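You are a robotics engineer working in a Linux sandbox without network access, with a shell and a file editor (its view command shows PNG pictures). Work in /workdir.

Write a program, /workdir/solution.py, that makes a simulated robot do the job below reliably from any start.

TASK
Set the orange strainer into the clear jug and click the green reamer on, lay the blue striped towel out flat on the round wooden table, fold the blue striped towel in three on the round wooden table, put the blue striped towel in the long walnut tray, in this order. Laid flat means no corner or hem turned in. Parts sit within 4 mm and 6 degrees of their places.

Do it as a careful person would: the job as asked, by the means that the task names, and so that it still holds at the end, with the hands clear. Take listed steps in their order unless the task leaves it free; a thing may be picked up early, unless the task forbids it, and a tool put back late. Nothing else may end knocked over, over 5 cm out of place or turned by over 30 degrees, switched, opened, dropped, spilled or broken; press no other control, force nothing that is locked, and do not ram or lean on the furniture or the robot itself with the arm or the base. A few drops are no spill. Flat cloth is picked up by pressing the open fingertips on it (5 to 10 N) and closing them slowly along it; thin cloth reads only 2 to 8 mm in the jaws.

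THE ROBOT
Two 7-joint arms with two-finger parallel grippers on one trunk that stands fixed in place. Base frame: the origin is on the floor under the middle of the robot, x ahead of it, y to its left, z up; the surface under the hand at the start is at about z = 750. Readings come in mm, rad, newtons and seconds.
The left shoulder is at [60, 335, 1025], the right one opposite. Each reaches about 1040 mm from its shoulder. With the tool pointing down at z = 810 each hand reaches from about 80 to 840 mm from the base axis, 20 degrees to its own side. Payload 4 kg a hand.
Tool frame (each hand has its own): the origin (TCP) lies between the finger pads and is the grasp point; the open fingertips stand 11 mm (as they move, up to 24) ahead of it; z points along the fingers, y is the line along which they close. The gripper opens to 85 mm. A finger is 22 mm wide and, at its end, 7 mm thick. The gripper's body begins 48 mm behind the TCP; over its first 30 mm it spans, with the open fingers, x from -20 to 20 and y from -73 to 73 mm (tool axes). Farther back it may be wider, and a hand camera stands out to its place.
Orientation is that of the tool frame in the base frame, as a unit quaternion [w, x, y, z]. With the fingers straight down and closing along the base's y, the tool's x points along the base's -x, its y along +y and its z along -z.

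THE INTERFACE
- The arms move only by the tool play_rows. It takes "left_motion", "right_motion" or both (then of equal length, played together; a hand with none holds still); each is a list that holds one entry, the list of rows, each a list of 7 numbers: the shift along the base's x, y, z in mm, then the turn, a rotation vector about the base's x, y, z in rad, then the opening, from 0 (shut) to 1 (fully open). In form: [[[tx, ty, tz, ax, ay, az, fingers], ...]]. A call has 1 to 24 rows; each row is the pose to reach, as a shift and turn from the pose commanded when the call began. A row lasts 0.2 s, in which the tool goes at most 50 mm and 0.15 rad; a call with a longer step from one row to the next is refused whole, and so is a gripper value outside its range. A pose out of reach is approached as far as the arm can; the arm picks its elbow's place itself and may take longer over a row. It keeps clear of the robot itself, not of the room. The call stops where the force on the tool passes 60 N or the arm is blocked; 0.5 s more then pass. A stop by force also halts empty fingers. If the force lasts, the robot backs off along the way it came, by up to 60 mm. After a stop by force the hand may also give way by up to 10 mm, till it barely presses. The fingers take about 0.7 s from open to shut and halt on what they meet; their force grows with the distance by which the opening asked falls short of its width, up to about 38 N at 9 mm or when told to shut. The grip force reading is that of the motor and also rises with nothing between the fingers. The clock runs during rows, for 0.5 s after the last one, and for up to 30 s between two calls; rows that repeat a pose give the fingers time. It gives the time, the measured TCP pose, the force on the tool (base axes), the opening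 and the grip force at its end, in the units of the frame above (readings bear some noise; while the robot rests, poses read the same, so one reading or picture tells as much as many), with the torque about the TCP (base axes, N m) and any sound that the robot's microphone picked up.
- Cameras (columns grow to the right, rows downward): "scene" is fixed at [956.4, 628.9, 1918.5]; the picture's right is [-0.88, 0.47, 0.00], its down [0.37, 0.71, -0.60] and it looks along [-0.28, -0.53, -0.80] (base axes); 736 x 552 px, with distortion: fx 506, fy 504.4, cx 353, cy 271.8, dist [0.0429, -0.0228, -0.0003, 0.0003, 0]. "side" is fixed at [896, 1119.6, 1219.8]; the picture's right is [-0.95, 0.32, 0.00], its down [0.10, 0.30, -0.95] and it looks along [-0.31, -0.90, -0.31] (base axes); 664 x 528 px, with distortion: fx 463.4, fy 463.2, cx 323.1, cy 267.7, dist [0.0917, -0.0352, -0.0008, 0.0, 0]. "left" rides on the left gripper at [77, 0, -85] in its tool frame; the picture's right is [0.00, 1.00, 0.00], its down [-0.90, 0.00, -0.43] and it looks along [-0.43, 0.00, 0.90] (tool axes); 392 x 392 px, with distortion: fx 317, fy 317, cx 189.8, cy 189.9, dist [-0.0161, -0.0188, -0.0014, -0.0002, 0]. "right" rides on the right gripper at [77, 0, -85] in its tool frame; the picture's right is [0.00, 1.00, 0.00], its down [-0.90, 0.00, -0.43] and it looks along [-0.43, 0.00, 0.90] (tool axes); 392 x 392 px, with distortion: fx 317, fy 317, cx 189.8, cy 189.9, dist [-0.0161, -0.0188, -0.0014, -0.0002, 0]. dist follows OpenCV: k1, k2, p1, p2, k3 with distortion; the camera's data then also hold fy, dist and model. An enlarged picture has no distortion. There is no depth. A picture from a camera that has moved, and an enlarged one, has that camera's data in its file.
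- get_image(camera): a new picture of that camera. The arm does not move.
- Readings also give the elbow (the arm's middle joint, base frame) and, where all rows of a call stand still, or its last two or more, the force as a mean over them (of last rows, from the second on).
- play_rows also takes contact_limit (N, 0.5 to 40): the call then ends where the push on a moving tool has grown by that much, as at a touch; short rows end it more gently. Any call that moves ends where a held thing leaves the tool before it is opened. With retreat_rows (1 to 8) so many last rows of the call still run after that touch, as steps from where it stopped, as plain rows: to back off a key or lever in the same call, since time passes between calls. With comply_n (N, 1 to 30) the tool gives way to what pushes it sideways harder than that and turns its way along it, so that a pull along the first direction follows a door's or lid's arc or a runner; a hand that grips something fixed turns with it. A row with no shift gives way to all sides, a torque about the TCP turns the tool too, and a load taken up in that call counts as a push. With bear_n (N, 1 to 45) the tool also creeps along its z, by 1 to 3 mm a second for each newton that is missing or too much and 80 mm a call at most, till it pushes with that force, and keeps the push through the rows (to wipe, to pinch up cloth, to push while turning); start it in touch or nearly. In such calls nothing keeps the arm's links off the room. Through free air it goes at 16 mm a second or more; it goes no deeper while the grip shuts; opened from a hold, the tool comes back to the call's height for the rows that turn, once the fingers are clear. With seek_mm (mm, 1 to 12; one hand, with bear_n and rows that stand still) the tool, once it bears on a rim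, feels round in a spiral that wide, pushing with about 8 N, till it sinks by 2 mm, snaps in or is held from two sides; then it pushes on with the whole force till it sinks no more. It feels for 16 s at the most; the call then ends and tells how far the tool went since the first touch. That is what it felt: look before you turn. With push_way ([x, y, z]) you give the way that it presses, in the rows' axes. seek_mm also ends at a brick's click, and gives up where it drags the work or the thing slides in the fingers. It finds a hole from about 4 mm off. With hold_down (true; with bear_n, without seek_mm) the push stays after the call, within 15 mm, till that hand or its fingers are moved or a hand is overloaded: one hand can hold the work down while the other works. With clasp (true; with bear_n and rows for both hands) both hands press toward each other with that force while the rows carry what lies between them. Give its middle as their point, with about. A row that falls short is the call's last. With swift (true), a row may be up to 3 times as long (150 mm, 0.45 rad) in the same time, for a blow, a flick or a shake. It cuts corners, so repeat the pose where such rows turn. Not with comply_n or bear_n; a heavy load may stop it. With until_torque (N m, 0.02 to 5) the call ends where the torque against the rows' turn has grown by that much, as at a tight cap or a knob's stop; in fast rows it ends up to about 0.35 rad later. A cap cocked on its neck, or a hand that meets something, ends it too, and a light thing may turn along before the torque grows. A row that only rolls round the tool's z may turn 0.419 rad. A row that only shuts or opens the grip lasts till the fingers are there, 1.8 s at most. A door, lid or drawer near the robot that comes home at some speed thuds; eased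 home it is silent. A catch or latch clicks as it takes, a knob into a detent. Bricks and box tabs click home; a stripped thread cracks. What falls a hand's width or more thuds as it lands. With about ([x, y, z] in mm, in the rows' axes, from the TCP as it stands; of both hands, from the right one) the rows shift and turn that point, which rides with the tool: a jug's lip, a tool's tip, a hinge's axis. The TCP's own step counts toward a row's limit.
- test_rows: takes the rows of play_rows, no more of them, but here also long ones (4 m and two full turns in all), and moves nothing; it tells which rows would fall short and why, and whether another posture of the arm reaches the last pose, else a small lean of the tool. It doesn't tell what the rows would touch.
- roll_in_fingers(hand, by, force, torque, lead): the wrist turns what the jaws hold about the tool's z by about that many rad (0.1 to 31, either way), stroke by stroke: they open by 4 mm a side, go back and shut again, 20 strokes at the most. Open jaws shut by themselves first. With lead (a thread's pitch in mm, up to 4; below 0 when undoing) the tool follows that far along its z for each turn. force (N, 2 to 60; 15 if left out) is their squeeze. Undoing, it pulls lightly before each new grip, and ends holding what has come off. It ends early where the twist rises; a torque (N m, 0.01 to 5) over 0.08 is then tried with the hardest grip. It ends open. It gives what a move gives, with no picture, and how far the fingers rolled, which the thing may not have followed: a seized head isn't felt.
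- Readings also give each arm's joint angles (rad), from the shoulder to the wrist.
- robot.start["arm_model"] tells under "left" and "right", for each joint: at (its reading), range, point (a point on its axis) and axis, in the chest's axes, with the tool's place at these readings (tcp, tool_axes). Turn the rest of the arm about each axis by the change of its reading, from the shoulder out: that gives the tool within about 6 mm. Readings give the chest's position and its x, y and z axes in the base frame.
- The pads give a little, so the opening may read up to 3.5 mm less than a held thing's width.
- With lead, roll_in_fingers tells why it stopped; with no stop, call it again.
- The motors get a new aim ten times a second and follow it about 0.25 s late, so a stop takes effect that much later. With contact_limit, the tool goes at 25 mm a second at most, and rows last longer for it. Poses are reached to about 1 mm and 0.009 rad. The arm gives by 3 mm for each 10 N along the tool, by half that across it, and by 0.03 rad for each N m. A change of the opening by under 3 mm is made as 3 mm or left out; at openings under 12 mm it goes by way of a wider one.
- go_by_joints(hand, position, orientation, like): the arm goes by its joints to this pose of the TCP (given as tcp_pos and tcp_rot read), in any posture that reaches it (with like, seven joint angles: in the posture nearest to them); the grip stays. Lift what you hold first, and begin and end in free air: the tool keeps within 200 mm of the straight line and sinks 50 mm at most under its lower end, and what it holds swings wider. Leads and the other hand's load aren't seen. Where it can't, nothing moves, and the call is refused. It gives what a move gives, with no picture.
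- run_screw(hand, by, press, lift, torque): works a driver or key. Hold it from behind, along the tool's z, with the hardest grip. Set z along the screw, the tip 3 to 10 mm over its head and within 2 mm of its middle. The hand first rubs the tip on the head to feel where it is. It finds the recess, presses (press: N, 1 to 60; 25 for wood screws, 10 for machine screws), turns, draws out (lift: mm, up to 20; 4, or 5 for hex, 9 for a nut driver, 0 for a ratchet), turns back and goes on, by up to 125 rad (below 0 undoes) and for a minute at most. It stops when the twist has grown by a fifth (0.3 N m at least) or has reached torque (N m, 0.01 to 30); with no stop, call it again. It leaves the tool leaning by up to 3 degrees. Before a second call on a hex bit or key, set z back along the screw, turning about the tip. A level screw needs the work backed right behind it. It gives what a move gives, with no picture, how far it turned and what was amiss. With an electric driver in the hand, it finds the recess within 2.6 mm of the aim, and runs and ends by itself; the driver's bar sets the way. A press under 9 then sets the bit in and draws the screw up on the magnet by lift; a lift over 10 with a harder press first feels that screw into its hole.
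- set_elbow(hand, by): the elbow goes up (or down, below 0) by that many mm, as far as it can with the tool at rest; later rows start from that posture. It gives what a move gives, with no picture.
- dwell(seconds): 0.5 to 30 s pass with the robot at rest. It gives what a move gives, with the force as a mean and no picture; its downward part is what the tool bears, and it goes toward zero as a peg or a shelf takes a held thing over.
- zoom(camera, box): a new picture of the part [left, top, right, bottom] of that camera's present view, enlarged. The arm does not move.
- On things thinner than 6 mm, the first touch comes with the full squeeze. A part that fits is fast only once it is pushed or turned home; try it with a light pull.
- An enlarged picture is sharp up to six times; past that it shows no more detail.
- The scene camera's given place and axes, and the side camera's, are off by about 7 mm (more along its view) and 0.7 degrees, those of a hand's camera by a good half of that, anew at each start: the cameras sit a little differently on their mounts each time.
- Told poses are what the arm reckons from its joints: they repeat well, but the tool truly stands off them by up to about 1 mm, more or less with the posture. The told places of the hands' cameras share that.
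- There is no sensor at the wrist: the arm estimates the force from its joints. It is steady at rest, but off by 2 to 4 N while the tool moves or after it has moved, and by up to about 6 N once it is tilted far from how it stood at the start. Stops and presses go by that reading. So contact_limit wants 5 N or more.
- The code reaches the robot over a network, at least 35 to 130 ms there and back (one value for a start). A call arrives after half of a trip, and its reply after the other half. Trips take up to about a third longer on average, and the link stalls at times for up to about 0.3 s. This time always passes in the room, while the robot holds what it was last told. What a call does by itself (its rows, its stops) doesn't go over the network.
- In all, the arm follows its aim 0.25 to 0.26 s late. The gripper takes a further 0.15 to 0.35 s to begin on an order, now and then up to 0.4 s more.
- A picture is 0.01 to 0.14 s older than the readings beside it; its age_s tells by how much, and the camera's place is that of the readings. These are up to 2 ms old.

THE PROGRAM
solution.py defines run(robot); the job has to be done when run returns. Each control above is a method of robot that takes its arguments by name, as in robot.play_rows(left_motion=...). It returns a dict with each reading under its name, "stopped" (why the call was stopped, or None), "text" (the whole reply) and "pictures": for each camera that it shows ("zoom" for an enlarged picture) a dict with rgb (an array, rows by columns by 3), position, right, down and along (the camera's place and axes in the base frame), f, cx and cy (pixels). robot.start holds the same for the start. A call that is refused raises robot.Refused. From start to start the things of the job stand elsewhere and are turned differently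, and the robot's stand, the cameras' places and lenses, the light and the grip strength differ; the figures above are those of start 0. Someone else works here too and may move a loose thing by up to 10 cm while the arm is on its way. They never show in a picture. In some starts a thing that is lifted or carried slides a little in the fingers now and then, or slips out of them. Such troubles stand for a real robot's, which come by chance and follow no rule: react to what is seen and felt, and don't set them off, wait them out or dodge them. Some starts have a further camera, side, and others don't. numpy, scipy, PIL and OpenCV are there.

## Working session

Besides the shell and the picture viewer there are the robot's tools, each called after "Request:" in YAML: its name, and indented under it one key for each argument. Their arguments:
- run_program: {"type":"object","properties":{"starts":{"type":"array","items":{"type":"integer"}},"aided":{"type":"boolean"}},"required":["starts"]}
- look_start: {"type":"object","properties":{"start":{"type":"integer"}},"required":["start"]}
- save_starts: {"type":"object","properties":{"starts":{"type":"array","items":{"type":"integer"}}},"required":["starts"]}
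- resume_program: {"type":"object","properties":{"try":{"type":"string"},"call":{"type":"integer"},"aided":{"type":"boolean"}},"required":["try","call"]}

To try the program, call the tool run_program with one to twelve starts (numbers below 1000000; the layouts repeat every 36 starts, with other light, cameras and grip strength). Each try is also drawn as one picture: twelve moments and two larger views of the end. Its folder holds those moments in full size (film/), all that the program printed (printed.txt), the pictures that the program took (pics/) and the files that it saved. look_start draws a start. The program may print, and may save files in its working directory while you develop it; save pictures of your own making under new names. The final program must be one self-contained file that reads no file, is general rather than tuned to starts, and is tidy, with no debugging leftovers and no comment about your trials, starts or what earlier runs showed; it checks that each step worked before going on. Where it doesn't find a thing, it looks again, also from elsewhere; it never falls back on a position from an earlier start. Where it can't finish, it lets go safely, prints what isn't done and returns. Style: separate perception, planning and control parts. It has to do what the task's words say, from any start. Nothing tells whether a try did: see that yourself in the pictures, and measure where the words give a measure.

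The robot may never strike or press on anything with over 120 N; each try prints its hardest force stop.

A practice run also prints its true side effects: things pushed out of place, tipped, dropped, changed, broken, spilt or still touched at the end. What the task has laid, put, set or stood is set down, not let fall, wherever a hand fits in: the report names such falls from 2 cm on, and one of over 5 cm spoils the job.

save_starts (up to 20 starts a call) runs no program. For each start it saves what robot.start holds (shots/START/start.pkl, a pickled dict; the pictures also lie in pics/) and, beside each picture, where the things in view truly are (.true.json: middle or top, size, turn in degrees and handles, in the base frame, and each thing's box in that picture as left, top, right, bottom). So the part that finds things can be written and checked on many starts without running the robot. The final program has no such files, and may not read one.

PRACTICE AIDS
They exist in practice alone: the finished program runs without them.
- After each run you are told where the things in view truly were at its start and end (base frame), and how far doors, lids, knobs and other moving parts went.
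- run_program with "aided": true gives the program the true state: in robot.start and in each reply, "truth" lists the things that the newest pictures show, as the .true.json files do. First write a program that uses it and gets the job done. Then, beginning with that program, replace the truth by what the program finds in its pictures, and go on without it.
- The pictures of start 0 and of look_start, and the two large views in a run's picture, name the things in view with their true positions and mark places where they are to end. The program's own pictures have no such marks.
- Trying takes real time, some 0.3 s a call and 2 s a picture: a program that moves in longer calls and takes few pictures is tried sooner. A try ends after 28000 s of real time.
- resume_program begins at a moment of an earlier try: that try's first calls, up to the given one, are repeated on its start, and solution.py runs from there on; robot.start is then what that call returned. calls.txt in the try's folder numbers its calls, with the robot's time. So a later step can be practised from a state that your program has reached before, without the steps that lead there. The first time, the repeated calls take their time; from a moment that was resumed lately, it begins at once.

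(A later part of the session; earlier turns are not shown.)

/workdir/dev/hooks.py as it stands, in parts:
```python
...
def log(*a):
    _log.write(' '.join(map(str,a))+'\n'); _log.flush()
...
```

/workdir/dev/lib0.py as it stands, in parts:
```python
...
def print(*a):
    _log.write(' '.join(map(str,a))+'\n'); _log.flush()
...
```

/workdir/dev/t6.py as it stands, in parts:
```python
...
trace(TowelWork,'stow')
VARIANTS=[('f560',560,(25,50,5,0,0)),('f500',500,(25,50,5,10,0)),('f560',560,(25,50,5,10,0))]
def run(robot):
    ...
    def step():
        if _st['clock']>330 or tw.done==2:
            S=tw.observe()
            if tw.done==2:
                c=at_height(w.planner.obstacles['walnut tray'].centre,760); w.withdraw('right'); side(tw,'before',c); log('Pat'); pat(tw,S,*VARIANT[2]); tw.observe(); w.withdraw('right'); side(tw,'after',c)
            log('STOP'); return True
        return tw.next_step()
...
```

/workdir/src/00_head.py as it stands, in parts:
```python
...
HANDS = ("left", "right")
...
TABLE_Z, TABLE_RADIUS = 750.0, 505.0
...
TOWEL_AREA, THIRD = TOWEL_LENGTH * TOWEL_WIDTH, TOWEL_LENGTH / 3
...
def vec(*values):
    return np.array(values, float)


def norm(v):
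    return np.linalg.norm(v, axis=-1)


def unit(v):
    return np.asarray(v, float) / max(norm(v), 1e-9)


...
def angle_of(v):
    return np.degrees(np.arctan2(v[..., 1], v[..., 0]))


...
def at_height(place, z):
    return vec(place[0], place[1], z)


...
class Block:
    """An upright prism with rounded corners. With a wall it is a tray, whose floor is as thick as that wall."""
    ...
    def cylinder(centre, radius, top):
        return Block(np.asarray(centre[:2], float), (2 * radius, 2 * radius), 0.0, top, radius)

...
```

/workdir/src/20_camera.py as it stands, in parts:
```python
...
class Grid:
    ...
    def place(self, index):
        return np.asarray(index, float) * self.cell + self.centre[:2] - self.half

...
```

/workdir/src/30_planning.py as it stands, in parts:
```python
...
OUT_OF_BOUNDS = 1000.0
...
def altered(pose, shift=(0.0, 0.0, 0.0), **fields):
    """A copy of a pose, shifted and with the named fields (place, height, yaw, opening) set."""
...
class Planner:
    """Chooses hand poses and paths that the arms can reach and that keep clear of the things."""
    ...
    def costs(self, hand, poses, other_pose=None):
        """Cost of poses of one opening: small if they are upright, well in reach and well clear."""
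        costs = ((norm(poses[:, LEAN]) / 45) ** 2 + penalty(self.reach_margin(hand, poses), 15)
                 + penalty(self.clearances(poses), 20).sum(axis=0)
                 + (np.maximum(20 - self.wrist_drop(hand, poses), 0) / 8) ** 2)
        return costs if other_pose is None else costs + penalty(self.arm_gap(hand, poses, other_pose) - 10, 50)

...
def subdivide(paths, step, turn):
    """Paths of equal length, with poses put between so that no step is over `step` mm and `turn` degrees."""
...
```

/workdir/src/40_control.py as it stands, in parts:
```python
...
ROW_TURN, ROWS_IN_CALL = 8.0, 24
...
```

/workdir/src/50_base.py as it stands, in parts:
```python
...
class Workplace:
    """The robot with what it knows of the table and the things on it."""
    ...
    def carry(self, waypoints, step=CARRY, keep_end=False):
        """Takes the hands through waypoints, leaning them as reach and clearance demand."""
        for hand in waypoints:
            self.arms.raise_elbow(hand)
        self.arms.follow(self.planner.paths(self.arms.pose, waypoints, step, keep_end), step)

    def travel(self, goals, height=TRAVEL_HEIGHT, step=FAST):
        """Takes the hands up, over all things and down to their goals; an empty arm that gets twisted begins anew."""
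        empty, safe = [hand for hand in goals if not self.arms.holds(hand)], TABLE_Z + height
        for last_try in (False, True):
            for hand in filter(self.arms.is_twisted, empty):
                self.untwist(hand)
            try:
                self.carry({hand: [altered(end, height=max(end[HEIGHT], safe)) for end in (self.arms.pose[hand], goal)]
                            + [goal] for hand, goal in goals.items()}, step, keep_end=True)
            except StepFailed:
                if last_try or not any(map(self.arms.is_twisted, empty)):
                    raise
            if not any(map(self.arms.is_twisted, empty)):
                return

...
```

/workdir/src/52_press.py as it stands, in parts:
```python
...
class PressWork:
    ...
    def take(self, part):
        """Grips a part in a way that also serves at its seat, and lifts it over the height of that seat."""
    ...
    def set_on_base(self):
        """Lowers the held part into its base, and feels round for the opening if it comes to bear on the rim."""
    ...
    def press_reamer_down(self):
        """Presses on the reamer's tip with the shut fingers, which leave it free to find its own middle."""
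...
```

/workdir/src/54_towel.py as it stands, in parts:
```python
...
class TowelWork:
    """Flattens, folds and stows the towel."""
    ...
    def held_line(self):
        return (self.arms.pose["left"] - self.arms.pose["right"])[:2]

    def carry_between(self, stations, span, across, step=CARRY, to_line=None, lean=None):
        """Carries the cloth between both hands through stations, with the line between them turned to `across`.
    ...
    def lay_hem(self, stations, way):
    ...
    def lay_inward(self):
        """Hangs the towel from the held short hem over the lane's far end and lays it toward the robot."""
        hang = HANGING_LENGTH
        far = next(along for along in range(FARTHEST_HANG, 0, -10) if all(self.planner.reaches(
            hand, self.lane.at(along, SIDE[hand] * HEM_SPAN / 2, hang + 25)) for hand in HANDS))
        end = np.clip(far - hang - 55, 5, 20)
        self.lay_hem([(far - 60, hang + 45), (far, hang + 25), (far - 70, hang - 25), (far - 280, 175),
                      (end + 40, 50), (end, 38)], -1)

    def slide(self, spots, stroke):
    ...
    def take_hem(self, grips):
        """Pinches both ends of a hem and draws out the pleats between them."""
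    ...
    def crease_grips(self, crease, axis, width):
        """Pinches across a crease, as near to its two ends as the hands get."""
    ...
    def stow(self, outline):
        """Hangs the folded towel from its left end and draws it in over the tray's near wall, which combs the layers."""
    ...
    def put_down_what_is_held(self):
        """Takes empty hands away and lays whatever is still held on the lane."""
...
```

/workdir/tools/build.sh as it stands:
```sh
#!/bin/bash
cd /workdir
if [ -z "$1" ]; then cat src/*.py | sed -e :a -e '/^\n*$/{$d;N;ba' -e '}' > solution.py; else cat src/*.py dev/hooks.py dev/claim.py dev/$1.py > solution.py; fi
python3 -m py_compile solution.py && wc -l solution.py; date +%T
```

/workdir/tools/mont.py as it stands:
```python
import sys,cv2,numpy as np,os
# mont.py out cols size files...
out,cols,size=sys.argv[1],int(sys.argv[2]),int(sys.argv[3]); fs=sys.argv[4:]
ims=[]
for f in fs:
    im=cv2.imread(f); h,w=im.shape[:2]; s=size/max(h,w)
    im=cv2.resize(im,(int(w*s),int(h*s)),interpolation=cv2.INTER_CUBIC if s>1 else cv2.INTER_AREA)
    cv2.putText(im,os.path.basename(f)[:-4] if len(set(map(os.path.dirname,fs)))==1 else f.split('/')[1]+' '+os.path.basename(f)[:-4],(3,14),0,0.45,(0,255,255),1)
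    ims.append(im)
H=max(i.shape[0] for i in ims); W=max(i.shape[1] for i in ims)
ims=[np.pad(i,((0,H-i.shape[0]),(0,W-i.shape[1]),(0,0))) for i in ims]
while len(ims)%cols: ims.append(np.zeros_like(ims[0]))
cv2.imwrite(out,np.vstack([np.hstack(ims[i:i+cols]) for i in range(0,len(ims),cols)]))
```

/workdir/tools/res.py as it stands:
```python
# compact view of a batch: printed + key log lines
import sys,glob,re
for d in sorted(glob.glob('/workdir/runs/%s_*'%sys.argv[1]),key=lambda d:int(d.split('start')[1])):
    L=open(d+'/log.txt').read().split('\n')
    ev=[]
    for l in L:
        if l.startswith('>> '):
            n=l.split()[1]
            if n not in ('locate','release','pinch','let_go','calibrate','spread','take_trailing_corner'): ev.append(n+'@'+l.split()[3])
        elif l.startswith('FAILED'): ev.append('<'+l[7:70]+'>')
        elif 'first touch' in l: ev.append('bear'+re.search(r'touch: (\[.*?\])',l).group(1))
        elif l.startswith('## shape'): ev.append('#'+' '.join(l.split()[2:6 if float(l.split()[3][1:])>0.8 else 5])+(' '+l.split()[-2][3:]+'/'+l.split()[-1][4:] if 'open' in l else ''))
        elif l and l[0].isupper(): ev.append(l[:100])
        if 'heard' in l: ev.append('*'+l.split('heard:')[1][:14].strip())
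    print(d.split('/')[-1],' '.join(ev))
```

View /workdir/view/e.jpg

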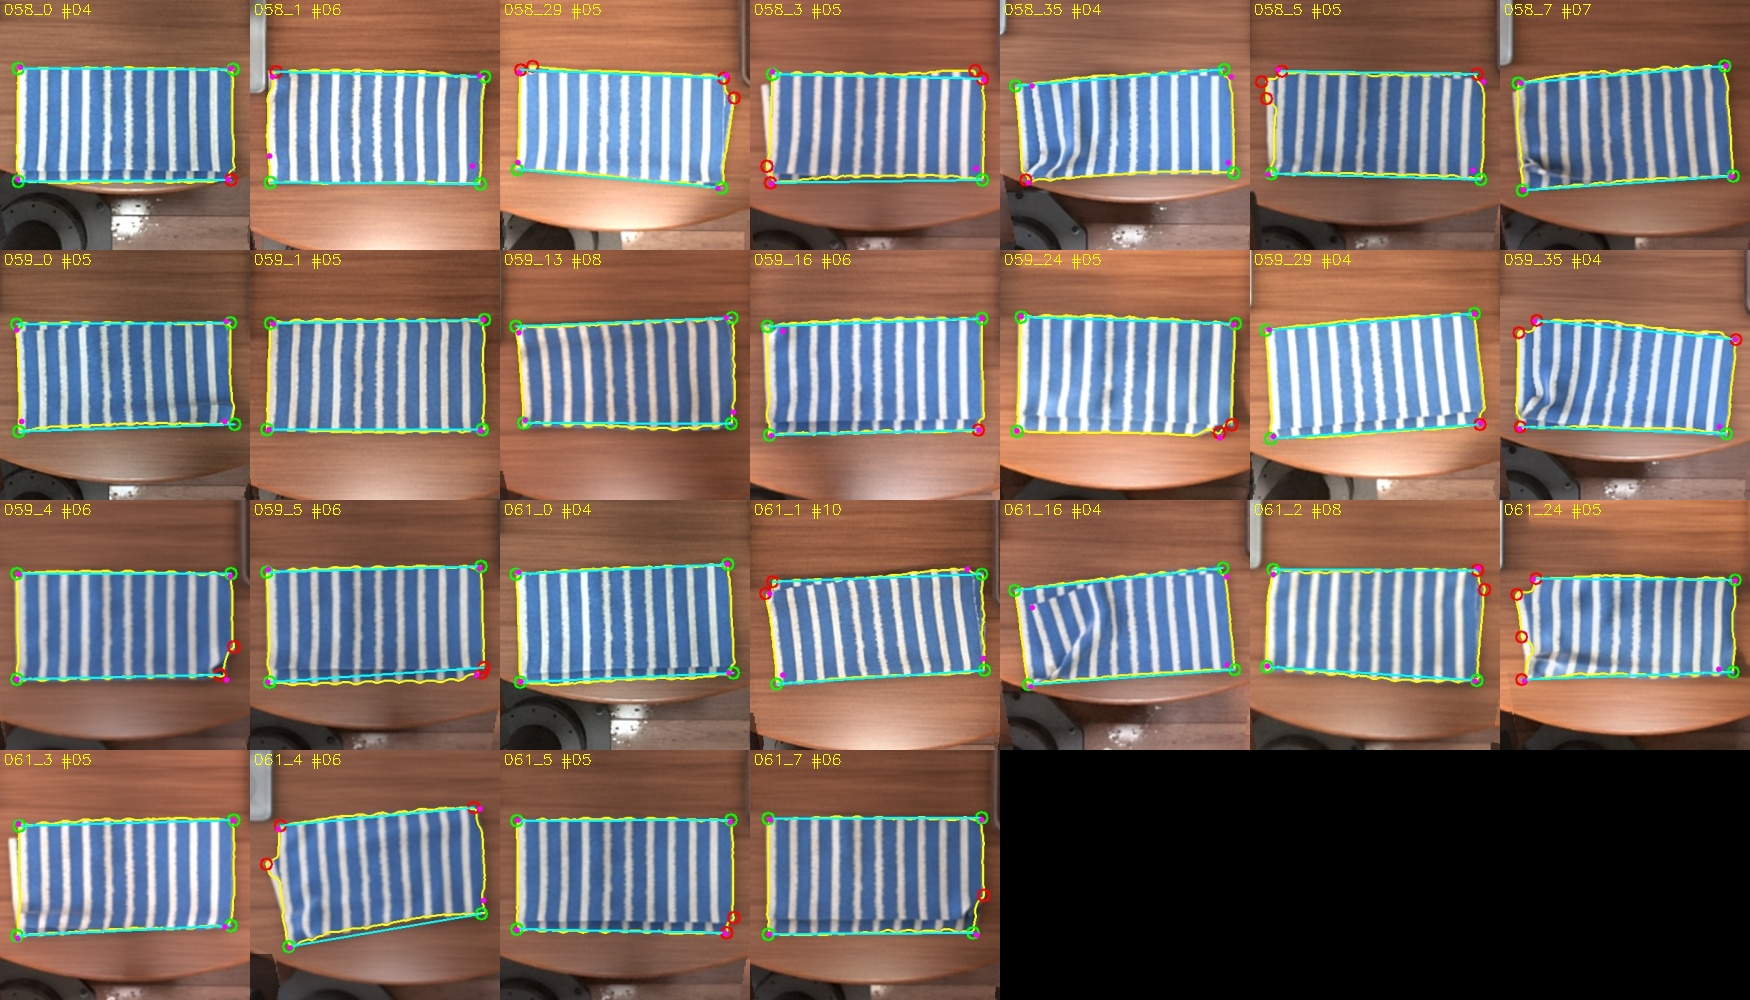

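```bash
cd /workdir && cat > /tmp/f2.py <<'EOF'
import sys; sys.path.insert(0,'/workdir/tools')
from off import *
import pickle
sh={'left':vec(60,335,1025),'right':vec(60,-335,1025)}
class FA:
    def __init__(s): s.pose={}; s.shoulders=sh
    def raise_elbow(s,h): pass
    def follow(s,paths,step): s.last=paths
for d in ['058_start35','058_start7','059_start35','061_start16','061_start24','061_start4','059_start16','061_start3','061_start0','061_start5','059_start4','059_start1']:
    L=open('/workdir/runs/%s/log.txt'%d).read().split('\n')
    i=[k for k,l in enumerate(L) if l.startswith('>> fold')][0]
    b=[x for x in L[:i] if x.startswith('## shape')][-1]
    T=np.array(json.loads(re.search(r'T(\[\[.*\]\])',b).group(1)),float)[:,:2]
    tj=glob.glob('/workdir/runs/%s/pics/000_scene*.json'%d)
    C={0:(783,-281),1:(733,-181),3:(833,-331),4:(883,-231),5:(833,-331),7:(783,-231),16:(833,-381),35:(833,-381),24:(883,-181)}[int(d.split('start')[1])]; C=vec(*C)
    w=Workplace.__new__(Workplace); w.arms=FA(); w.planner=Planner(sh); w.table_centre=C
    w.planner.obstacles={'walnut tray':Block(C+[-112,-275],(370.,220.),0,775,wall=5),'press tray':Block(C+[-177,280],(180.,180.),0,762,wall=4),'jug':Block.cylinder(C+[-217,240],32,830),'reamer':Block.cylinder(C+[-217,240],15,860)}
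    tw=TowelWork.__new__(TowelWork); tw.place,tw.arms,tw.planner=w,w.arms,w.planner
    axis=unit(T[2]+T[3]-T[0]-T[1]); crease=T.mean(0)+75*axis
    g=tw.crease_grips(crease,axis,298)
    w.arms.pose={h:altered(p,(0,0,25),opening=0) for h,p in g.items()}
    arc = [(60, 80), (150, 110), (230, 70), (2 * THIRD - 23, 28)]
    tw.carry_between([at_height(crease - back * axis, TABLE_Z + rise) for back, rise in arc],norm(tw.held_line()), angle_of(axis) + 90, step=20)
    print(d,'ax %.0f'%angle_of(axis),*['%s %s -> %s'%(h[0],g[h][3:6].round(),w.arms.last[h][-1,3:6].round()) for h in HANDS])
EOF
python3 /tmp/f2.py
```

```text
058_start35 ax 3 l [-54.  11. -15.] -> [-87.   5. -10.] r [-84.   0.  -0.] -> [-87.   0.   0.]
058_start7 ax -2 l [-90.   0. -10.] -> [-92.   0.  -5.] r [89.  0.  0.] -> [88.  0.  5.]
059_start35 ax -4 l [-64.  13. -27.] -> [-94.  10. -10.] r [-92.  -1. -18.] -> [-94.   0.  -5.]
061_start16 ax 5 l [-49.  12. -14.] -> [-85.   5. -10.] r [-84.   0.  -0.] -> [-85.   0.   0.]
061_start24 ax -1 l [-79.   7. -33.] -> [-91.   5.  -5.] r [87.  0.  0.] -> [89.  0.  5.]
061_start4 ax -3 l [-76.   9. -35.] -> [-93.  10.  -5.] r [-91.  -0.  -0.] -> [-93.   0.   0.]
059_start16 ax 2 l [-70.  13. -36.] -> [-88.  10. -10.] r [-88.   0.  -0.] -> [-88.   0.   0.]
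061_start3 ax 0 l [-79.   6. -33.] -> [-90.   5. -10.] r [-90.  -0.  -0.] -> [-90.   0.   0.]
061_start0 ax 2 l [-90.   0.  -8.] -> [-88.   0.  -5.] r [-85.   0.  -0.] -> [-88.   0.   0.]
061_start5 ax 1 l [-80.   6. -31.] -> [-89.   5. -10.] r [-90.  -0.  -0.] -> [-89.   0.   0.]
059_start4 ax -2 l [-77.   8. -37.] -> [-92.  10.  -5.] r [-88.   1. -18.] -> [-92.   0.  -5.]
059_start1 ax -1 l [-88.   0.  -0.] -> [-91.   0.   0.] r [88.  0.  8.] -> [89.  0. 10.]
```

```bash
cd /workdir && python3 - <<'EOF'
p='src/50_base.py'; s=open(p).read()
s=s.replace('''    def travel(self, goals''','''    def carry_unturned(self, shifts, step):
        """Takes both hands through the same shifts; they keep their leans if reach and clearance allow it."""
        waypoints = {hand: [altered(pose, shift) for shift in shifts] for hand, pose in self.arms.pose.items()}
        paths = subdivide({hand: np.array([self.arms.pose[hand], *waypoints[hand]]) for hand in HANDS}, step, ROW_TURN)
        if all(self.planner.costs(hand, paths[hand][1:]).max() < OUT_OF_BOUNDS for hand in HANDS):
            self.arms.follow(paths, step)
        else:
            self.carry(waypoints, step)

    def travel(self, goals''')
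open(p,'w').write(s)
p='src/54_towel.py'; s=open(p).read()
s=s.replace('''        arc = [(60, 80), (150, 110), (230, 70), (2 * THIRD - 23, 28)]
        self.carry_between([at_height(crease - back * axis, TABLE_Z + rise) for back, rise in arc],
                           norm(self.held_line()), outline.angle + 90, step=20)
''','''        arc = [(60, 52), (150, 82), (230, 42), (2 * THIRD - 20, 0)]
        self.place.carry_unturned([at_height(-back * axis, rise) for back, rise in arc], 20)
''')
s=s.replace('''        end = np.clip(far - hang - 55, 5, 20)
        self.lay_hem([(far - 60, hang + 45), (far, hang + 25), (far - 70, hang - 25), (far - 280, 175),
                      (end + 40, 50), (end, 38)], -1)
''','''        end = np.clip(far - hang - 95, -30, 10)
        landing = np.linspace((far, hang + 12), (end + hang - 30, hang - 30), 13)
        self.lay_hem([(far - 60, hang + 45), (far, hang + 25), *landing, (end + 40, 50), (end, 38)], -1)
''')
s=s.replace('''        """Hangs the towel from the held short hem over the lane's far end and lays it toward the robot."""''','''        """Hangs the towel from the held short hem over the lane's far end and lays it toward the robot.

        The free hem comes down slowly and at a shallow slope: dragged, its corners trail; pushed, they buckle under.
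        """''')
open(p,'w').write(s)
s=open('dev/t6.py').read()
s=s.replace("VARIANTS=[('f560',560,(25,50,5,0,0)),('f500',500,(25,50,5,10,0)),('f560',560,(25,50,5,10,0))]","VARIANTS=[('g',560,(25,50,5,10,0))]")
s=s.replace("_st['clock']>330","_st['clock']>200 and not tw.done")
open('dev/t6.py','w').write(s)
EOF
rm -rf dev/claims; tools/build.sh t6
```

```text
2036 solution.py
01:12:28
```

Request:
run_program:
  starts: [0,1,2,3,4,35,7,12,13,16,24,29]
  aided: true

```text
start 0: the program ran to its end; ended at 259 s after 112 calls; force stops 0; side effects: none; picture: runs/066_start0/film.png
truly, at the start (base frame, mm): press jug middle [566.0, -41.0, 784.0], turned -90.0 degrees; press strainer middle [651.0, -41.0, 767.0], turned -90.0 degrees; reamer middle [606.0, 44.0, 776.0], turned -90.0 degrees; blue striped towel middle [536.0, -268.0, 770.0], its own corners [[426.0, -225.0, 756.0], [435.0, -333.0, 753.0], [564.0, -295.0, 780.0], [633.0, -205.0, 751.0]], 24% lying open; round wooden table top [783.0, -281.0, 750.0], turned -90.0 degrees; long walnut tray inside top [671.0, -556.0, 755.0], turned -90.0 degrees; press tray middle [606.0, -1.0, 756.0], turned -90.0 degrees
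truly, at the end (base frame, mm): press jug middle [566.0, -41.0, 784.0], turned -90.0 degrees; press strainer middle [651.0, -41.0, 767.0], turned -90.0 degrees; reamer middle [606.0, 44.0, 776.0], turned -90.0 degrees; blue striped towel middle [678.0, -557.0, 759.0], its own corners [[814.0, -494.0, 756.0], [522.0, -507.0, 757.0], [544.0, -630.0, 763.0], [834.0, -619.0, 756.0]], 36% lying open; round wooden table top [783.0, -281.0, 750.0], turned -90.0 degrees; long walnut tray inside top [671.0, -556.0, 755.0], turned -90.0 degrees; long walnut tray middle [671.0, -556.0, 762.0], turned -90.0 degrees

start 1: the program ran to its end; ended at 234 s after 104 calls; force stops 0; side effects: none; picture: runs/066_start1/film.png
truly, at the start (base frame, mm): press jug middle [516.0, 59.0, 784.0], turned -90.0 degrees; press strainer middle [601.0, 59.0, 767.0], turned -90.0 degrees; reamer middle [556.0, 144.0, 776.0], turned -90.0 degrees; blue striped towel middle [486.0, -168.0, 770.0], its own corners [[376.0, -125.0, 756.0], [385.0, -233.0, 753.0], [514.0, -195.0, 780.0], [583.0, -105.0, 751.0]], 24% lying open; round wooden table top [733.0, -181.0, 750.0], turned -90.0 degrees; long walnut tray inside top [621.0, -456.0, 755.0], turned -90.0 degrees; press tray middle [556.0, 99.0, 756.0], turned -90.0 degrees; long walnut tray middle [621.0, -456.0, 762.0], turned -90.0 degrees
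truly, at the end (base frame, mm): press jug middle [516.0, 59.0, 784.0], turned -90.0 degrees; press strainer middle [601.0, 59.0, 767.0], turned -90.0 degrees; reamer middle [556.0, 144.0, 776.0], turned -90.0 degrees; blue striped towel middle [625.0, -457.0, 760.0], its own corners [[750.0, -388.0, 756.0], [457.0, -440.0, 759.0], [488.0, -431.0, 767.0], [759.0, -525.0, 764.0]], 35% lying open; round wooden table top [733.0, -181.0, 750.0], turned -90.0 degrees; long walnut tray inside top [621.0, -456.0, 755.0], turned -90.0 degrees; long walnut tray middle [621.0, -456.0, 762.0], turned -90.0 degrees; press tray middle [556.0, 99.0, 756.0], turned -90.0 degrees

start 2: the program ran to its end; ended at 221 s after 85 calls; force stops 0; side effects: none; picture: runs/066_start2/film.png
truly, at the start (base frame, mm): press jug middle [616.0, -41.0, 784.0], turned -90.0 degrees; press strainer middle [701.0, -41.0, 767.0], turned -90.0 degrees; reamer middle [656.0, 44.0, 776.0], turned -90.0 degrees; blue striped towel middle [586.0, -268.0, 770.0], its own corners [[476.0, -225.0, 756.0], [485.0, -333.0, 753.0], [614.0, -295.0, 780.0], [683.0, -205.0, 751.0]], 24% lying open; round wooden table top [833.0, -281.0, 750.0], turned -90.0 degrees; long walnut tray inside top [721.0, -556.0, 755.0], turned -90.0 degrees; press tray middle [656.0, -1.0, 756.0], turned -90.0 degrees
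truly, at the end (base frame, mm): press jug middle [616.0, -41.0, 784.0], turned -90.0 degrees; press strainer middle [701.0, -41.0, 767.0], turned -90.0 degrees; reamer middle [656.0, 44.0, 776.0], turned -90.0 degrees; blue striped towel middle [774.0, -311.0, 757.0], its own corners [[570.0, -364.0, 753.0], [764.0, -424.0, 751.0], [880.0, -412.0, 762.0], [876.0, -123.0, 751.0]], 50% lying open; round wooden table top [833.0, -281.0, 750.0], turned -90.0 degrees; long walnut tray inside top [721.0, -556.0, 755.0], turned -90.0 degrees

start 3: the program ran to its end; ended at 221 s after 85 calls; force stops 0; side effects: none; picture: runs/066_start3/film.png
truly, at the start (base frame, mm): press jug middle [616.0, -91.0, 784.0], turned -90.0 degrees; press strainer middle [701.0, -91.0, 767.0], turned -90.0 degrees; reamer middle [656.0, -6.0, 776.0], turned -90.0 degrees; blue striped towel middle [586.0, -318.0, 770.0], its own corners [[476.0, -275.0, 756.0], [485.0, -383.0, 753.0], [614.0, -345.0, 780.0], [683.0, -255.0, 751.0]], 24% lying open; round wooden table top [833.0, -331.0, 750.0], turned -90.0 degrees; long walnut tray inside top [721.0, -606.0, 755.0], turned -90.0 degrees; press tray middle [656.0, -51.0, 756.0], turned -90.0 degrees
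truly, at the end (base frame, mm): press jug middle [616.0, -91.0, 784.0], turned -90.0 degrees; press strainer middle [701.0, -91.0, 767.0], turned -90.0 degrees; reamer middle [656.0, -6.0, 776.0], turned -90.0 degrees; blue striped towel middle [569.0, -321.0, 752.0], its own corners [[372.0, -172.0, 751.0], [385.0, -459.0, 753.0], [789.0, -469.0, 751.0], [775.0, -190.0, 751.0]], 95% lying open; round wooden table top [833.0, -331.0, 750.0], turned -90.0 degrees; long walnut tray inside top [721.0, -606.0, 755.0], turned -90.0 degrees

start 4: the program ran to its end; ended at 218 s after 87 calls; force stops 0; side effects: none; picture: runs/066_start4/film.png
truly, at the start (base frame, mm): press jug middle [666.0, 9.0, 784.0], turned -90.0 degrees; press strainer middle [751.0, 9.0, 767.0], turned -90.0 degrees; reamer middle [706.0, 94.0, 776.0], turned -90.0 degrees; blue striped towel middle [636.0, -218.0, 770.0], its own corners [[526.0, -175.0, 756.0], [535.0, -283.0, 753.0], [664.0, -245.0, 780.0], [733.0, -155.0, 751.0]], 24% lying open; round wooden table top [883.0, -231.0, 750.0], turned -90.0 degrees; long walnut tray inside top [771.0, -506.0, 755.0], turned -90.0 degrees; press tray middle [706.0, 49.0, 756.0], turned -90.0 degrees
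truly, at the end (base frame, mm): press jug middle [666.0, 9.0, 784.0], turned -90.0 degrees; press strainer middle [751.0, 9.0, 767.0], turned -90.0 degrees; reamer middle [706.0, 94.0, 776.0], turned -90.0 degrees; blue striped towel middle [633.0, -232.0, 751.0], its own corners [[419.0, -81.0, 751.0], [428.0, -361.0, 751.0], [851.0, -383.0, 751.0], [843.0, -105.0, 751.0]], 99% lying open; round wooden table top [883.0, -231.0, 750.0], turned -90.0 degrees; long walnut tray inside top [771.0, -506.0, 755.0], turned -90.0 degrees

start 35: the program ran to its end; ended at 261 s after 116 calls; force stops 0; side effects: none; picture: runs/066_start35/film.png
truly, at the start (base frame, mm): press jug middle [616.0, -141.0, 784.0], turned -90.0 degrees; press strainer middle [701.0, -141.0, 767.0], turned -90.0 degrees; reamer middle [656.0, -56.0, 776.0], turned -90.0 degrees; blue striped towel middle [586.0, -368.0, 770.0], its own corners [[476.0, -325.0, 756.0], [485.0, -433.0, 753.0], [614.0, -395.0, 780.0], [683.0, -305.0, 751.0]], 24% lying open; round wooden table top [833.0, -381.0, 750.0], turned -90.0 degrees; long walnut tray inside top [721.0, -656.0, 755.0], turned -90.0 degrees; press tray middle [656.0, -101.0, 756.0], turned -90.0 degrees
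truly, at the end (base frame, mm): press jug middle [616.0, -141.0, 784.0], turned -90.0 degrees; press strainer middle [701.0, -141.0, 767.0], turned -90.0 degrees; reamer middle [656.0, -56.0, 776.0], turned -90.0 degrees; blue striped towel middle [735.0, -660.0, 759.0], its own corners [[873.0, -584.0, 756.0], [583.0, -637.0, 756.0], [580.0, -717.0, 756.0], [870.0, -712.0, 775.0]], 35% lying open; round wooden table top [833.0, -381.0, 750.0], turned -90.0 degrees; long walnut tray inside top [721.0, -656.0, 755.0], turned -90.0 degrees; long walnut tray middle [721.0, -656.0, 762.0], turned -90.0 degrees; checked napkin middle [348.0, 536.0, 619.0], its own corners [[449.0, 600.0, 601.0], [445.0, 515.0, 601.0], [367.0, 398.0, 601.0], [273.0, 579.0, 605.0]], 29% lying open

start 7: the program ran to its end; ended at 276 s after 124 calls; force stops 0; side effects: none; picture: runs/066_start7/film.png
truly, at the start (base frame, mm): press jug middle [566.0, 9.0, 784.0], turned -90.0 degrees; press strainer middle [651.0, 9.0, 767.0], turned -90.0 degrees; reamer middle [606.0, 94.0, 776.0], turned -90.0 degrees; blue striped towel middle [536.0, -218.0, 770.0], its own corners [[426.0, -175.0, 756.0], [435.0, -283.0, 753.0], [564.0, -245.0, 780.0], [633.0, -155.0, 751.0]], 24% lying open; round wooden table top [783.0, -231.0, 750.0], turned -90.0 degrees; long walnut tray inside top [671.0, -506.0, 755.0], turned -90.0 degrees; press tray middle [606.0, 49.0, 756.0], turned -90.0 degrees
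truly, at the end (base frame, mm): press jug middle [566.0, 9.0, 784.0], turned -90.0 degrees; press strainer middle [651.0, 9.0, 767.0], turned -90.0 degrees; reamer middle [606.0, 94.0, 776.0], turned -90.0 degrees; blue striped towel middle [680.0, -511.0, 760.0], its own corners [[825.0, -430.0, 756.0], [536.0, -454.0, 760.0], [536.0, -579.0, 758.0], [823.0, -576.0, 757.0]], 32% lying open; round wooden table top [783.0, -231.0, 750.0], turned -90.0 degrees; long walnut tray inside top [671.0, -506.0, 755.0], turned -90.0 degrees; long walnut tray middle [671.0, -506.0, 762.0], turned -90.0 degrees

start 12: the program ran to its end; ended at 262 s after 112 calls; force stops 0; side effects: none; picture: runs/066_start12/film.png
truly, at the start (base frame, mm): press jug middle [616.0, -141.0, 784.0], turned -90.0 degrees; press strainer middle [701.0, -141.0, 767.0], turned -90.0 degrees; reamer middle [656.0, -56.0, 776.0], turned -90.0 degrees; blue striped towel middle [586.0, -368.0, 770.0], its own corners [[476.0, -325.0, 756.0], [485.0, -433.0, 753.0], [614.0, -395.0, 780.0], [683.0, -305.0, 751.0]], 24% lying open; round wooden table top [833.0, -381.0, 750.0], turned -90.0 degrees; long walnut tray inside top [721.0, -656.0, 755.0], turned -90.0 degrees; press tray middle [656.0, -101.0, 756.0], turned -90.0 degrees
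truly, at the end (base frame, mm): press jug middle [616.0, -141.0, 784.0], turned -90.0 degrees; press strainer middle [701.0, -141.0, 767.0], turned -90.0 degrees; reamer middle [656.0, -56.0, 776.0], turned -90.0 degrees; blue striped towel middle [735.0, -659.0, 761.0], its own corners [[878.0, -576.0, 756.0], [586.0, -630.0, 756.0], [579.0, -732.0, 756.0], [872.0, -735.0, 756.0]], 36% lying open; round wooden table top [833.0, -381.0, 750.0], turned -90.0 degrees; long walnut tray inside top [721.0, -656.0, 755.0], turned -90.0 degrees; long walnut tray middle [721.0, -656.0, 762.0], turned -90.0 degrees; checked napkin middle [348.0, 536.0, 619.0], its own corners [[449.0, 600.0, 601.0], [445.0, 515.0, 601.0], [367.0, 398.0, 601.0], [273.0, 579.0, 605.0]], 29% lying open

start 13: the program ran to its end; ended at 236 s after 95 calls; force stops 0; side effects: none; picture: runs/066_start13/film.png
truly, at the start (base frame, mm): press jug middle [666.0, 9.0, 784.0], turned -90.0 degrees; press strainer middle [751.0, 9.0, 767.0], turned -90.0 degrees; reamer middle [706.0, 94.0, 776.0], turned -90.0 degrees; blue striped towel middle [636.0, -218.0, 770.0], its own corners [[526.0, -175.0, 756.0], [535.0, -283.0, 753.0], [664.0, -245.0, 780.0], [733.0, -155.0, 751.0]], 24% lying open; round wooden table top [883.0, -231.0, 750.0], turned -90.0 degrees; long walnut tray inside top [771.0, -506.0, 755.0], turned -90.0 degrees
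truly, at the end (base frame, mm): press jug middle [666.0, 9.0, 784.0], turned -90.0 degrees; press strainer middle [751.0, 9.0, 767.0], turned -90.0 degrees; reamer middle [706.0, 94.0, 776.0], turned -90.0 degrees; blue striped towel middle [615.0, -233.0, 753.0], its own corners [[410.0, -95.0, 751.0], [421.0, -326.0, 751.0], [831.0, -383.0, 751.0], [820.0, -105.0, 751.0]], 90% lying open; round wooden table top [883.0, -231.0, 750.0], turned -90.0 degrees; long walnut tray inside top [771.0, -506.0, 755.0], turned -90.0 degrees

start 16: the program ran to its end; ended at 218 s after 85 calls; force stops 0; side effects: none; picture: runs/066_start16/film.png
truly, at the start (base frame, mm): press jug middle [616.0, -141.0, 784.0], turned -90.0 degrees; press strainer middle [701.0, -141.0, 767.0], turned -90.0 degrees; reamer middle [656.0, -56.0, 776.0], turned -90.0 degrees; blue striped towel middle [586.0, -368.0, 770.0], its own corners [[476.0, -325.0, 756.0], [485.0, -433.0, 753.0], [614.0, -395.0, 780.0], [683.0, -305.0, 751.0]], 24% lying open; round wooden table top [833.0, -381.0, 750.0], turned -90.0 degrees; long walnut tray inside top [721.0, -656.0, 755.0], turned -90.0 degrees; press tray middle [656.0, -101.0, 756.0], turned -90.0 degrees
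truly, at the end (base frame, mm): press jug middle [655.0, -144.0, 784.0], turned -78.0 degrees; press strainer middle [739.0, -126.0, 767.0], turned -78.0 degrees; reamer middle [677.0, -53.0, 776.0], turned -78.0 degrees; blue striped towel middle [544.0, -376.0, 751.0], its own corners [[336.0, -233.0, 738.0], [337.0, -515.0, 733.0], [764.0, -524.0, 751.0], [752.0, -246.0, 751.0]], 98% lying open; round wooden table top [833.0, -381.0, 750.0], turned -90.0 degrees; long walnut tray inside top [721.0, -656.0, 755.0], turned -90.0 degrees; checked napkin middle [348.0, 536.0, 619.0], its own corners [[449.0, 600.0, 601.0], [445.0, 515.0, 601.0], [367.0, 398.0, 601.0], [273.0, 579.0, 605.0]], 29% lying open

start 24: the program ran to its end; ended at 226 s after 87 calls; force stops 0; side effects: none; picture: runs/066_start24/film.png
truly, at the start (base frame, mm): press jug middle [666.0, 59.0, 784.0], turned -90.0 degrees; press strainer middle [751.0, 59.0, 767.0], turned -90.0 degrees; reamer middle [706.0, 144.0, 776.0], turned -90.0 degrees; blue striped towel middle [636.0, -168.0, 770.0], its own corners [[526.0, -125.0, 756.0], [535.0, -233.0, 753.0], [664.0, -195.0, 780.0], [733.0, -105.0, 751.0]], 24% lying open; round wooden table top [883.0, -181.0, 750.0], turned -90.0 degrees; long walnut tray inside top [771.0, -456.0, 755.0], turned -90.0 degrees; press tray middle [706.0, 99.0, 756.0], turned -90.0 degrees
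truly, at the end (base frame, mm): press jug middle [666.0, 59.0, 784.0], turned -90.0 degrees; press strainer middle [751.0, 59.0, 767.0], turned -90.0 degrees; reamer middle [706.0, 144.0, 776.0], turned -90.0 degrees; blue striped towel middle [619.0, -182.0, 752.0], its own corners [[418.0, -31.0, 751.0], [415.0, -298.0, 751.0], [837.0, -331.0, 751.0], [827.0, -53.0, 751.0]], 98% lying open; round wooden table top [883.0, -181.0, 750.0], turned -90.0 degrees; long walnut tray inside top [771.0, -456.0, 755.0], turned -90.0 degrees

start 29: the program ran to its end; ended at 225 s after 89 calls; force stops 0; side effects: none; picture: runs/066_start29/film.png
truly, at the start (base frame, mm): press jug middle [516.0, 9.0, 784.0], turned -90.0 degrees; press strainer middle [601.0, 9.0, 767.0], turned -90.0 degrees; reamer middle [556.0, 94.0, 776.0], turned -90.0 degrees; blue striped towel middle [486.0, -218.0, 770.0], its own corners [[376.0, -175.0, 756.0], [385.0, -283.0, 753.0], [514.0, -245.0, 780.0], [583.0, -155.0, 751.0]], 24% lying open; round wooden table top [733.0, -231.0, 750.0], turned -90.0 degrees; long walnut tray inside top [621.0, -506.0, 755.0], turned -90.0 degrees; press tray middle [556.0, 49.0, 756.0], turned -90.0 degrees; long walnut tray middle [621.0, -506.0, 762.0], turned -90.0 degrees
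truly, at the end (base frame, mm): press jug middle [516.0, 9.0, 784.0], turned -90.0 degrees; press strainer middle [601.0, 9.0, 767.0], turned -90.0 degrees; reamer middle [556.0, 94.0, 776.0], turned -90.0 degrees; blue striped towel middle [469.0, -231.0, 752.0], its own corners [[331.0, -88.0, 773.0], [341.0, -357.0, 754.0], [682.0, -380.0, 751.0], [655.0, -116.0, 751.0]], 88% lying open; round wooden table top [733.0, -231.0, 750.0], turned -90.0 degrees; long walnut tray inside top [621.0, -506.0, 755.0], turned -90.0 degrees
```

```bash
cd /workdir; cat > tools/r.sh <<'EOF'
#!/bin/bash
python3 /workdir/tools/res.py $1 | sed 's/take_hem@[0-9]* //g; s/pull_straight/pull/g; s/stroke_corner_out/stroke/g; s/#1 A0.[12][^#]*#2 [^ ]* [^ ]* \([0-9]*\/[01]\.[0-9]* \)\?//; s/ stow@[0-9]* stow/ stow/; s/Variant //; s/take@[0-9]* //g; s/set_on_base@[0-9]* //g; s/press_reamer_down@[0-9]* //; s/put_down_what_is_held@[0-9]* //g' | cut -c1-${2:-900}
EOF
chmod +x tools/r.sh; tools/r.sh 066
```

```text
066_start0 gs10 lay_inward@41 #3 A0.938 433x300 q426x294/11/61 774/0.95 pull@53 #4 A0.969 448x298 q442x292/7/67 761/0.99 fold@62 #5 A0.329 157x305 774/0.34 stow@76 #6 A0.331 159x306 785/0.35 Pat #7 A0.345 158x314 772/0.36 STOP DONE 2 258.9
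066_start1 gs10 lay_inward@41 #3 A0.972 448x298 q443x293/9/67 762/0.99 fold@52 #4 A0.329 153x304 769/0.34 stow@68 #5 A0.323 163x305 782/0.35 Pat #6 A0.339 162x319 778/0.35 STOP DONE 2 233.7
066_start2 gs10 lay_inward@39 #3 A0.968 445x299 q438x295/9/69 761/0.99 fold@50 #4 A0.350 164x302 770/0.38 lay_outward@75 #5 A0.481 328x300 784/0.50 STOP DONE 0 220.8
066_start3 gs10 lay_inward@40 #3 A0.954 444x297 q434x292/14/49 765/0.98 pull@51 #4 A0.963 447x296 q442x293/13/52 760/0.99 stroke@59 #5 A0.964 446x299 q442x294/10/54 760/1.00 lay_inward@74 #6 A0.933 435x301 q429x293/23/53 782/0.95 STOP DONE 0 221.1
066_start4 gs10 lay_inward@41 #3 A0.974 451x300 q440x296/24/46 771/0.98 pull@53 #4 A0.984 455x300 q444x296/13/47 760/0.99 stroke@61 #5 A0.992 453x303 q444x296/13/50 759/1.00 lay_inward@76 #6 A0.989 453x302 q447x298/28/40 775/0.99 STOP DONE 0 217.5
066_start7 gs10 lay_inward@40 #3 A0.959 447x298 q436x292/17/59 766/0.98 pull@52 #4 A0.967 449x298 q443x292/15/59 762/0.99 stroke@60 #5 A0.972 450x299 q445x290/9/57 762/1.00 #6 A0.971 451x299 q445x289/11/58 762/1.00 fold@73 #7 A0.347 161x304 773/0.36 stow@90 #8 A0.283 147x292 792/0.31 Pat #9 A0.295 149x299 787/0.32 STOP DONE 2 275.6
066_start12 gs10 lay_inward@42 #3 A0.960 446x297 q438x294/10/75 773/0.98 pull@53 #4 A0.974 449x297 q445x294/8/64 763/1.00 fold@61 #5 A0.348 171x317 786/0.37 stow@77 #6 A0.321 162x303 787/0.34 Pat #7 A0.334 161x309 781/0.36 STOP DONE 2 262.0
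066_start13 gs10 lay_inward@40 #3 A0.971 448x300 q443x295/13/53 764/0.98 pull@52 #4 A0.980 452x300 q443x295/13/53 760/0.99 stroke@61 #5 A0.986 452x303 q442x294/11/53 760/0.99 lay_inward@76 #6 A0.891 429x306 q402x296/21/59 782/0.90 #7 A0.879 430x300 q400x296/21/46 782/0.90 #8 A0.886 431x303 q400x297/23/56 782/0.90 STOP DONE 0 236.2
066_start16 gs10 lay_inward@41 #3 A0.962 451x299 q438x295/27/63 760/0.98 pull@52 #4 A0.982 453x300 q449x290/9/70 762/0.99 stroke@60 #5 A0.985 453x300 q447x294/11/74 762/0.99 lay_inward@74 #6 A0.980 450x301 q436x298/20/47 766/0.98 STOP DONE 0 217.9
066_start24 gs10 lay_inward@40 #3 A0.964 445x302 q438x294/15/54 765/0.98 pull@52 #4 A0.975 450x300 q444x294/13/49 759/0.99 stroke@60 #5 A0.982 450x302 q444x296/13/49 758/1.00 lay_inward@76 #6 A0.965 448x301 q441x297/41/53 772/0.98 STOP DONE 0 225.7
066_start29 gs10 lay_inward@41 #3 A0.964 448x297 q442x292/21/48 763/0.98 pull@53 #4 A0.970 450x298 q445x292/22/45 759/0.99 stroke@62 #5 A0.963 447x300 q444x295/20/46 760/0.99 lay_inward@77 #6 A0.864 399x302 q395x294/20/48 773/0.88 STOP DONE 0 224.5
066_start35 gs10 lay_inward@43 #3 A0.962 444x298 q437x294/21/68 762/0.98 pull@54 #4 A0.978 450x298 q446x294/7/71 767/0.99 fold@63 #5 A0.326 148x310 781/0.34 stow@80 #6 A0.334 171x314 788/0.35 Pat #7 A0.340 173x313 781/0.35 STOP DONE 2 260.4
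```

```bash
cd /workdir && awk '/>> lay_inward/{c++} c>=1' runs/066_start16/log.txt | sed 's/ g[0-9]* s-*[0-9]* J[-0-9,]*//g' | cut -c1-170 | head -52; python3 tools/mont.py view/m.png 4 420 runs/066_start16/shape0[3-6].jpg
```

```text
>> lay_inward call 41 t98
     42  104.9 n18 | l [ 843.5 -210.5 1189.2] F[-3.2  0.2  0. ] w2.4 | r [ 856.8 -472.5 1199.1] F[0.  1.3 0.2] w2.8
     43  109.3 n18 | l [ 619.3 -225.2 1039. ] F[-0.6  0.4 -0.8] w2.4 | r [ 637.3 -484.7 1041.1] F[ 1.1 -0.2 -1.8] w2.8
     44  113.3 n17 | l [ 376.5 -239.4  807.6] F[ 0.4 -0.7 -1.9] w2.4 | r [ 389.5 -496.6  806.6] F[ 0.  -0.7  0.3] w2.8
>> let_go call 44 t113
     45  114.5 n3 | l [ 375.4 -239.6  784.2] F[ 0.5 -1.  -1.5] w2.4 | r [ 389. -496.  781.] F[-0.2 -0.6  0.6] w2.8
     46  116.6 n5 | l [ 376.  -239.   796.5] F[ 0.9 -2.1 -1.2] w62.4 | r [ 388.9 -496.3  796.7] F[ 0.6 -1.4 -0.3] w62.4
     47  117.8 n3 | l [ 395.8 -231.9  849.8] F[ 0.9 -1.2 -0.5] w62.4 | r [ 411.  -496.6  848.2] F[ 0.4 -2.  -0.9] w62.4
     48  122.0 n14 | l [428.7  55.8 978.7] F[ 1.  -0.2  0.4] w72.4 | r [ 472.5 -442.2 1054.4] F[ 0.  0. -1.] w70.4
     49  125.7 n13 | l [ 491.2  444.7 1023.5] F[ 0.5  0.4 -0.4] w85.2 | r [ 565.3 -370.6 1200. ] F[-0.8  2.  -1.1] w85.2
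     51  127.7 n6 | r [ 396.9 -370.8 1178.7] F[ 1.3  1.4 -0.3] w85.2
## shape 3 A0.962 451x299 q438x295/27/63 h[298, 276] cut 0 [([341, -526], 1, 1), ([777, -475], -1, 1), ([744, -198], 1, 1), ([337, -230], -1, 0)] T[[325, -237, 715], [338
>> pull_straight call 52 t128
     53  134.0 n20 | l [ 714.9 -202.6  818.4] F[-1.3  0.9 -0.6] w20.0 | r [ 748.9 -456.7  817.4] F[ 0.3  0.1 -0.8] w19.6
     54  136.8 n11 | l [ 715.3 -203.3  780.3] F[-2.6  0.5  4.3] w20.0 | r [ 748.8 -457.3  777. ] F[0.6 0.3 1.9] w19.6
     55  138.6 n6 | l [ 762.9 -199.2  778.4] F[-0.5  0.1  3.4] w19.6 | r [ 795.9 -452.6  777. ] F[-1.8  0.7  3.4] w19.6
     56  139.8 n2 | l [ 762.3 -196.7  814.2] F[-0.3 -0.2  0.3] w20.0 | r [ 796.4 -451.9  814.5] F[ 0.2  0.3 -1.4] w19.6
     57  145.7 n20 | l [ 491.6  444.7 1024.1] F[-0.3 -0.9 -0.6] w85.2 | r [ 565.9 -371.1 1199.2] F[-0.5  0.2 -1. ] w84.8
     59  148.5 n6 | r [ 397.9 -370.8 1178.6] F[-0.8  0.6 -0.7] w84.8
## shape 4 A0.982 453x300 q449x290/9/70 h[298, 277] cut 0 [([382, -537], 1, 1), ([825, -470], -1, 1), ([784, -192], 1, 0), ([765, -181], 1, 0), ([337, -243], -1, 1)] T[[3
>> stroke_corner_out call 60 t148
     61  155.1 n20 | l [ 760.5 -197.2  815.9] F[-1.   1.2 -1.4] w19.6 | r [ 486.9 -444.6 1023.6] F[-1.9 -0.4  0. ] w84.8
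     62  157.9 n11 | l [ 760.7 -198.4  780.2] F[-3.3  2.1  6.3] w19.6
     63  158.9 n2 | l [ 764.4 -190.4  780.1] F[-2.  -1.8  5.2] w19.6
     64  160.1 n2 | l [ 764.4 -186.4  812.1] F[-1.3  0.1 -2. ] w19.6
     65  166.0 n20 | l [ 491.3  444.3 1023.1] F[ 0.9  0.9 -1.6] w85.2 | r [ 565.5 -370.8 1200.5] F[ 0.6  0.2 -0.4] w84.8
     67  168.0 n6 | r [ 397.4 -371.  1179.1] F[ 1.6  1.  -0.3] w84.8
## shape 5 A0.985 453x300 q447x294/11/74 h[299, 281] cut 0 [([382, -536], 1, 1), ([824, -469], -1, 1), ([783, -188], 1, 0), ([757, -179], 1, 0), ([337, -242], -1, 1)] T[[
>> take_hem call 68 t168
>> pinch call 68 t168
     69  174.9 n22 | l [ 361.2 -260.6  801.8] F[ 0.1  0.8 -2.3] w46.4 | r [ 399.3 -514.6  801.9] F[ 0.7  0.7 -1.1] w45.6
     70  177.3 n9 | l [ 361.1 -261.5  772.1] F[1.2 2.4 5. ] w46.4 | r [ 400.8 -514.   772.1] F[-0.8  1.   8. ] w46.4
     71  179.4 n1 | l [ 362.6 -263.1  775.4] F[ 2.  -0.1  7.2] w11.2 | r [ 403.1 -514.7  774.9] F[ 3.4  0.2 12.3] w13.2
     72  180.2 n1 | l [ 362.2 -262.7  775.3] F[ 2.  -0.7  3.7] w11.2 | r [ 402.1 -514.3  775.5] F[2.5 0.6 6.4] w12.8
     73  185.8 n1 | l [ 361.  -262.8  775.4] F[ 0.5 -1.2  4.2] w2.4 | r [ 401.  -513.8  775.3] F[1.5 1.3 5. ] w2.4
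     74  187.0 n3 | l [ 360.9 -260.9  795.8] F[ 1.1 -0.2 -0.8] w2.4 | r [ 399.6 -514.   798.1] F[ 0.   1.3 -2.3] w2.4
>> lay_inward call 74 t187
     75  193.8 n19 | l [ 763.1 -214.4 1192.3] F[-1.8 -0.3  0.4] w2.4 | r [ 779.7 -480.1 1199.4] F[ 0.2  1.7 -1.4] w2.4
     76  199.0 n19 | l [ 660.9 -221.4 1080.6] F[0.3 0.1 0.4] w2.4 | r [ 679.3 -485.9 1085.5] F[ 0.4  0.  -1.4] w2.4
     77  203.6 n19 | l [ 376.2 -236.9  806.9] F[ 0.8 -1.7 -1.4] w2.4 | r [ 389.7 -499.1  806.1] F[ 0.9 -0.1  0. ] w2.4
>> let_go call 77 t204
     78  204.8 n3 | l [ 375.8 -237.4  782.8] F[ 0.6 -1.6 -2. ] w2.4 | r [ 389.4 -499.4  781. ] F[ 0.  -0.2  1.2] w2.4
     79  206.6 n5 | l [ 376.  -236.9  796.2] F[ 1.2 -1.7 -1.5] w62.0 | r [ 389.5 -499.2  796.4] F[ 0.1 -1.7 -0.1] w62.4
     80  207.8 n3 | l [ 395.3 -228.6  848.6] F[ 0.3 -0.2 -2.8] w62.0 | r [ 412.  -499.7  848. ] F[ 0.1 -1.2 -0.9] w62.4
     81  212.6 n14 | l [429.   56.8 978.3] F[ 1.3  0.1 -0.3] w73.2 | r [ 473.4 -444.5 1054.4] F[-0.6 -0.3 -0.4] w70.4
     82  215.8 n13 | l [ 491.9  445.3 1023.8] F[ 0.4 -0.2  0.1] w84.0 | r [ 565.7 -370.8 1199.8] F[ 0.9 -0.4  0.3] w84.8
     84  217.9 n6 | r [ 397.6 -371.3 1179. ] F[ 0.   0.7 -0.2] w84.8
## shape 6 A0.980 450x301 q436x298/20/47 h[294, 283] cut 0 [([338, -520], 1, 0), ([769, -525], -1, 1), ([771, -238], 1, 0), ([758, -226], 1, 0), ([334, -226], -1, 1)] T[[
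STOP
DONE 0 217.9
```

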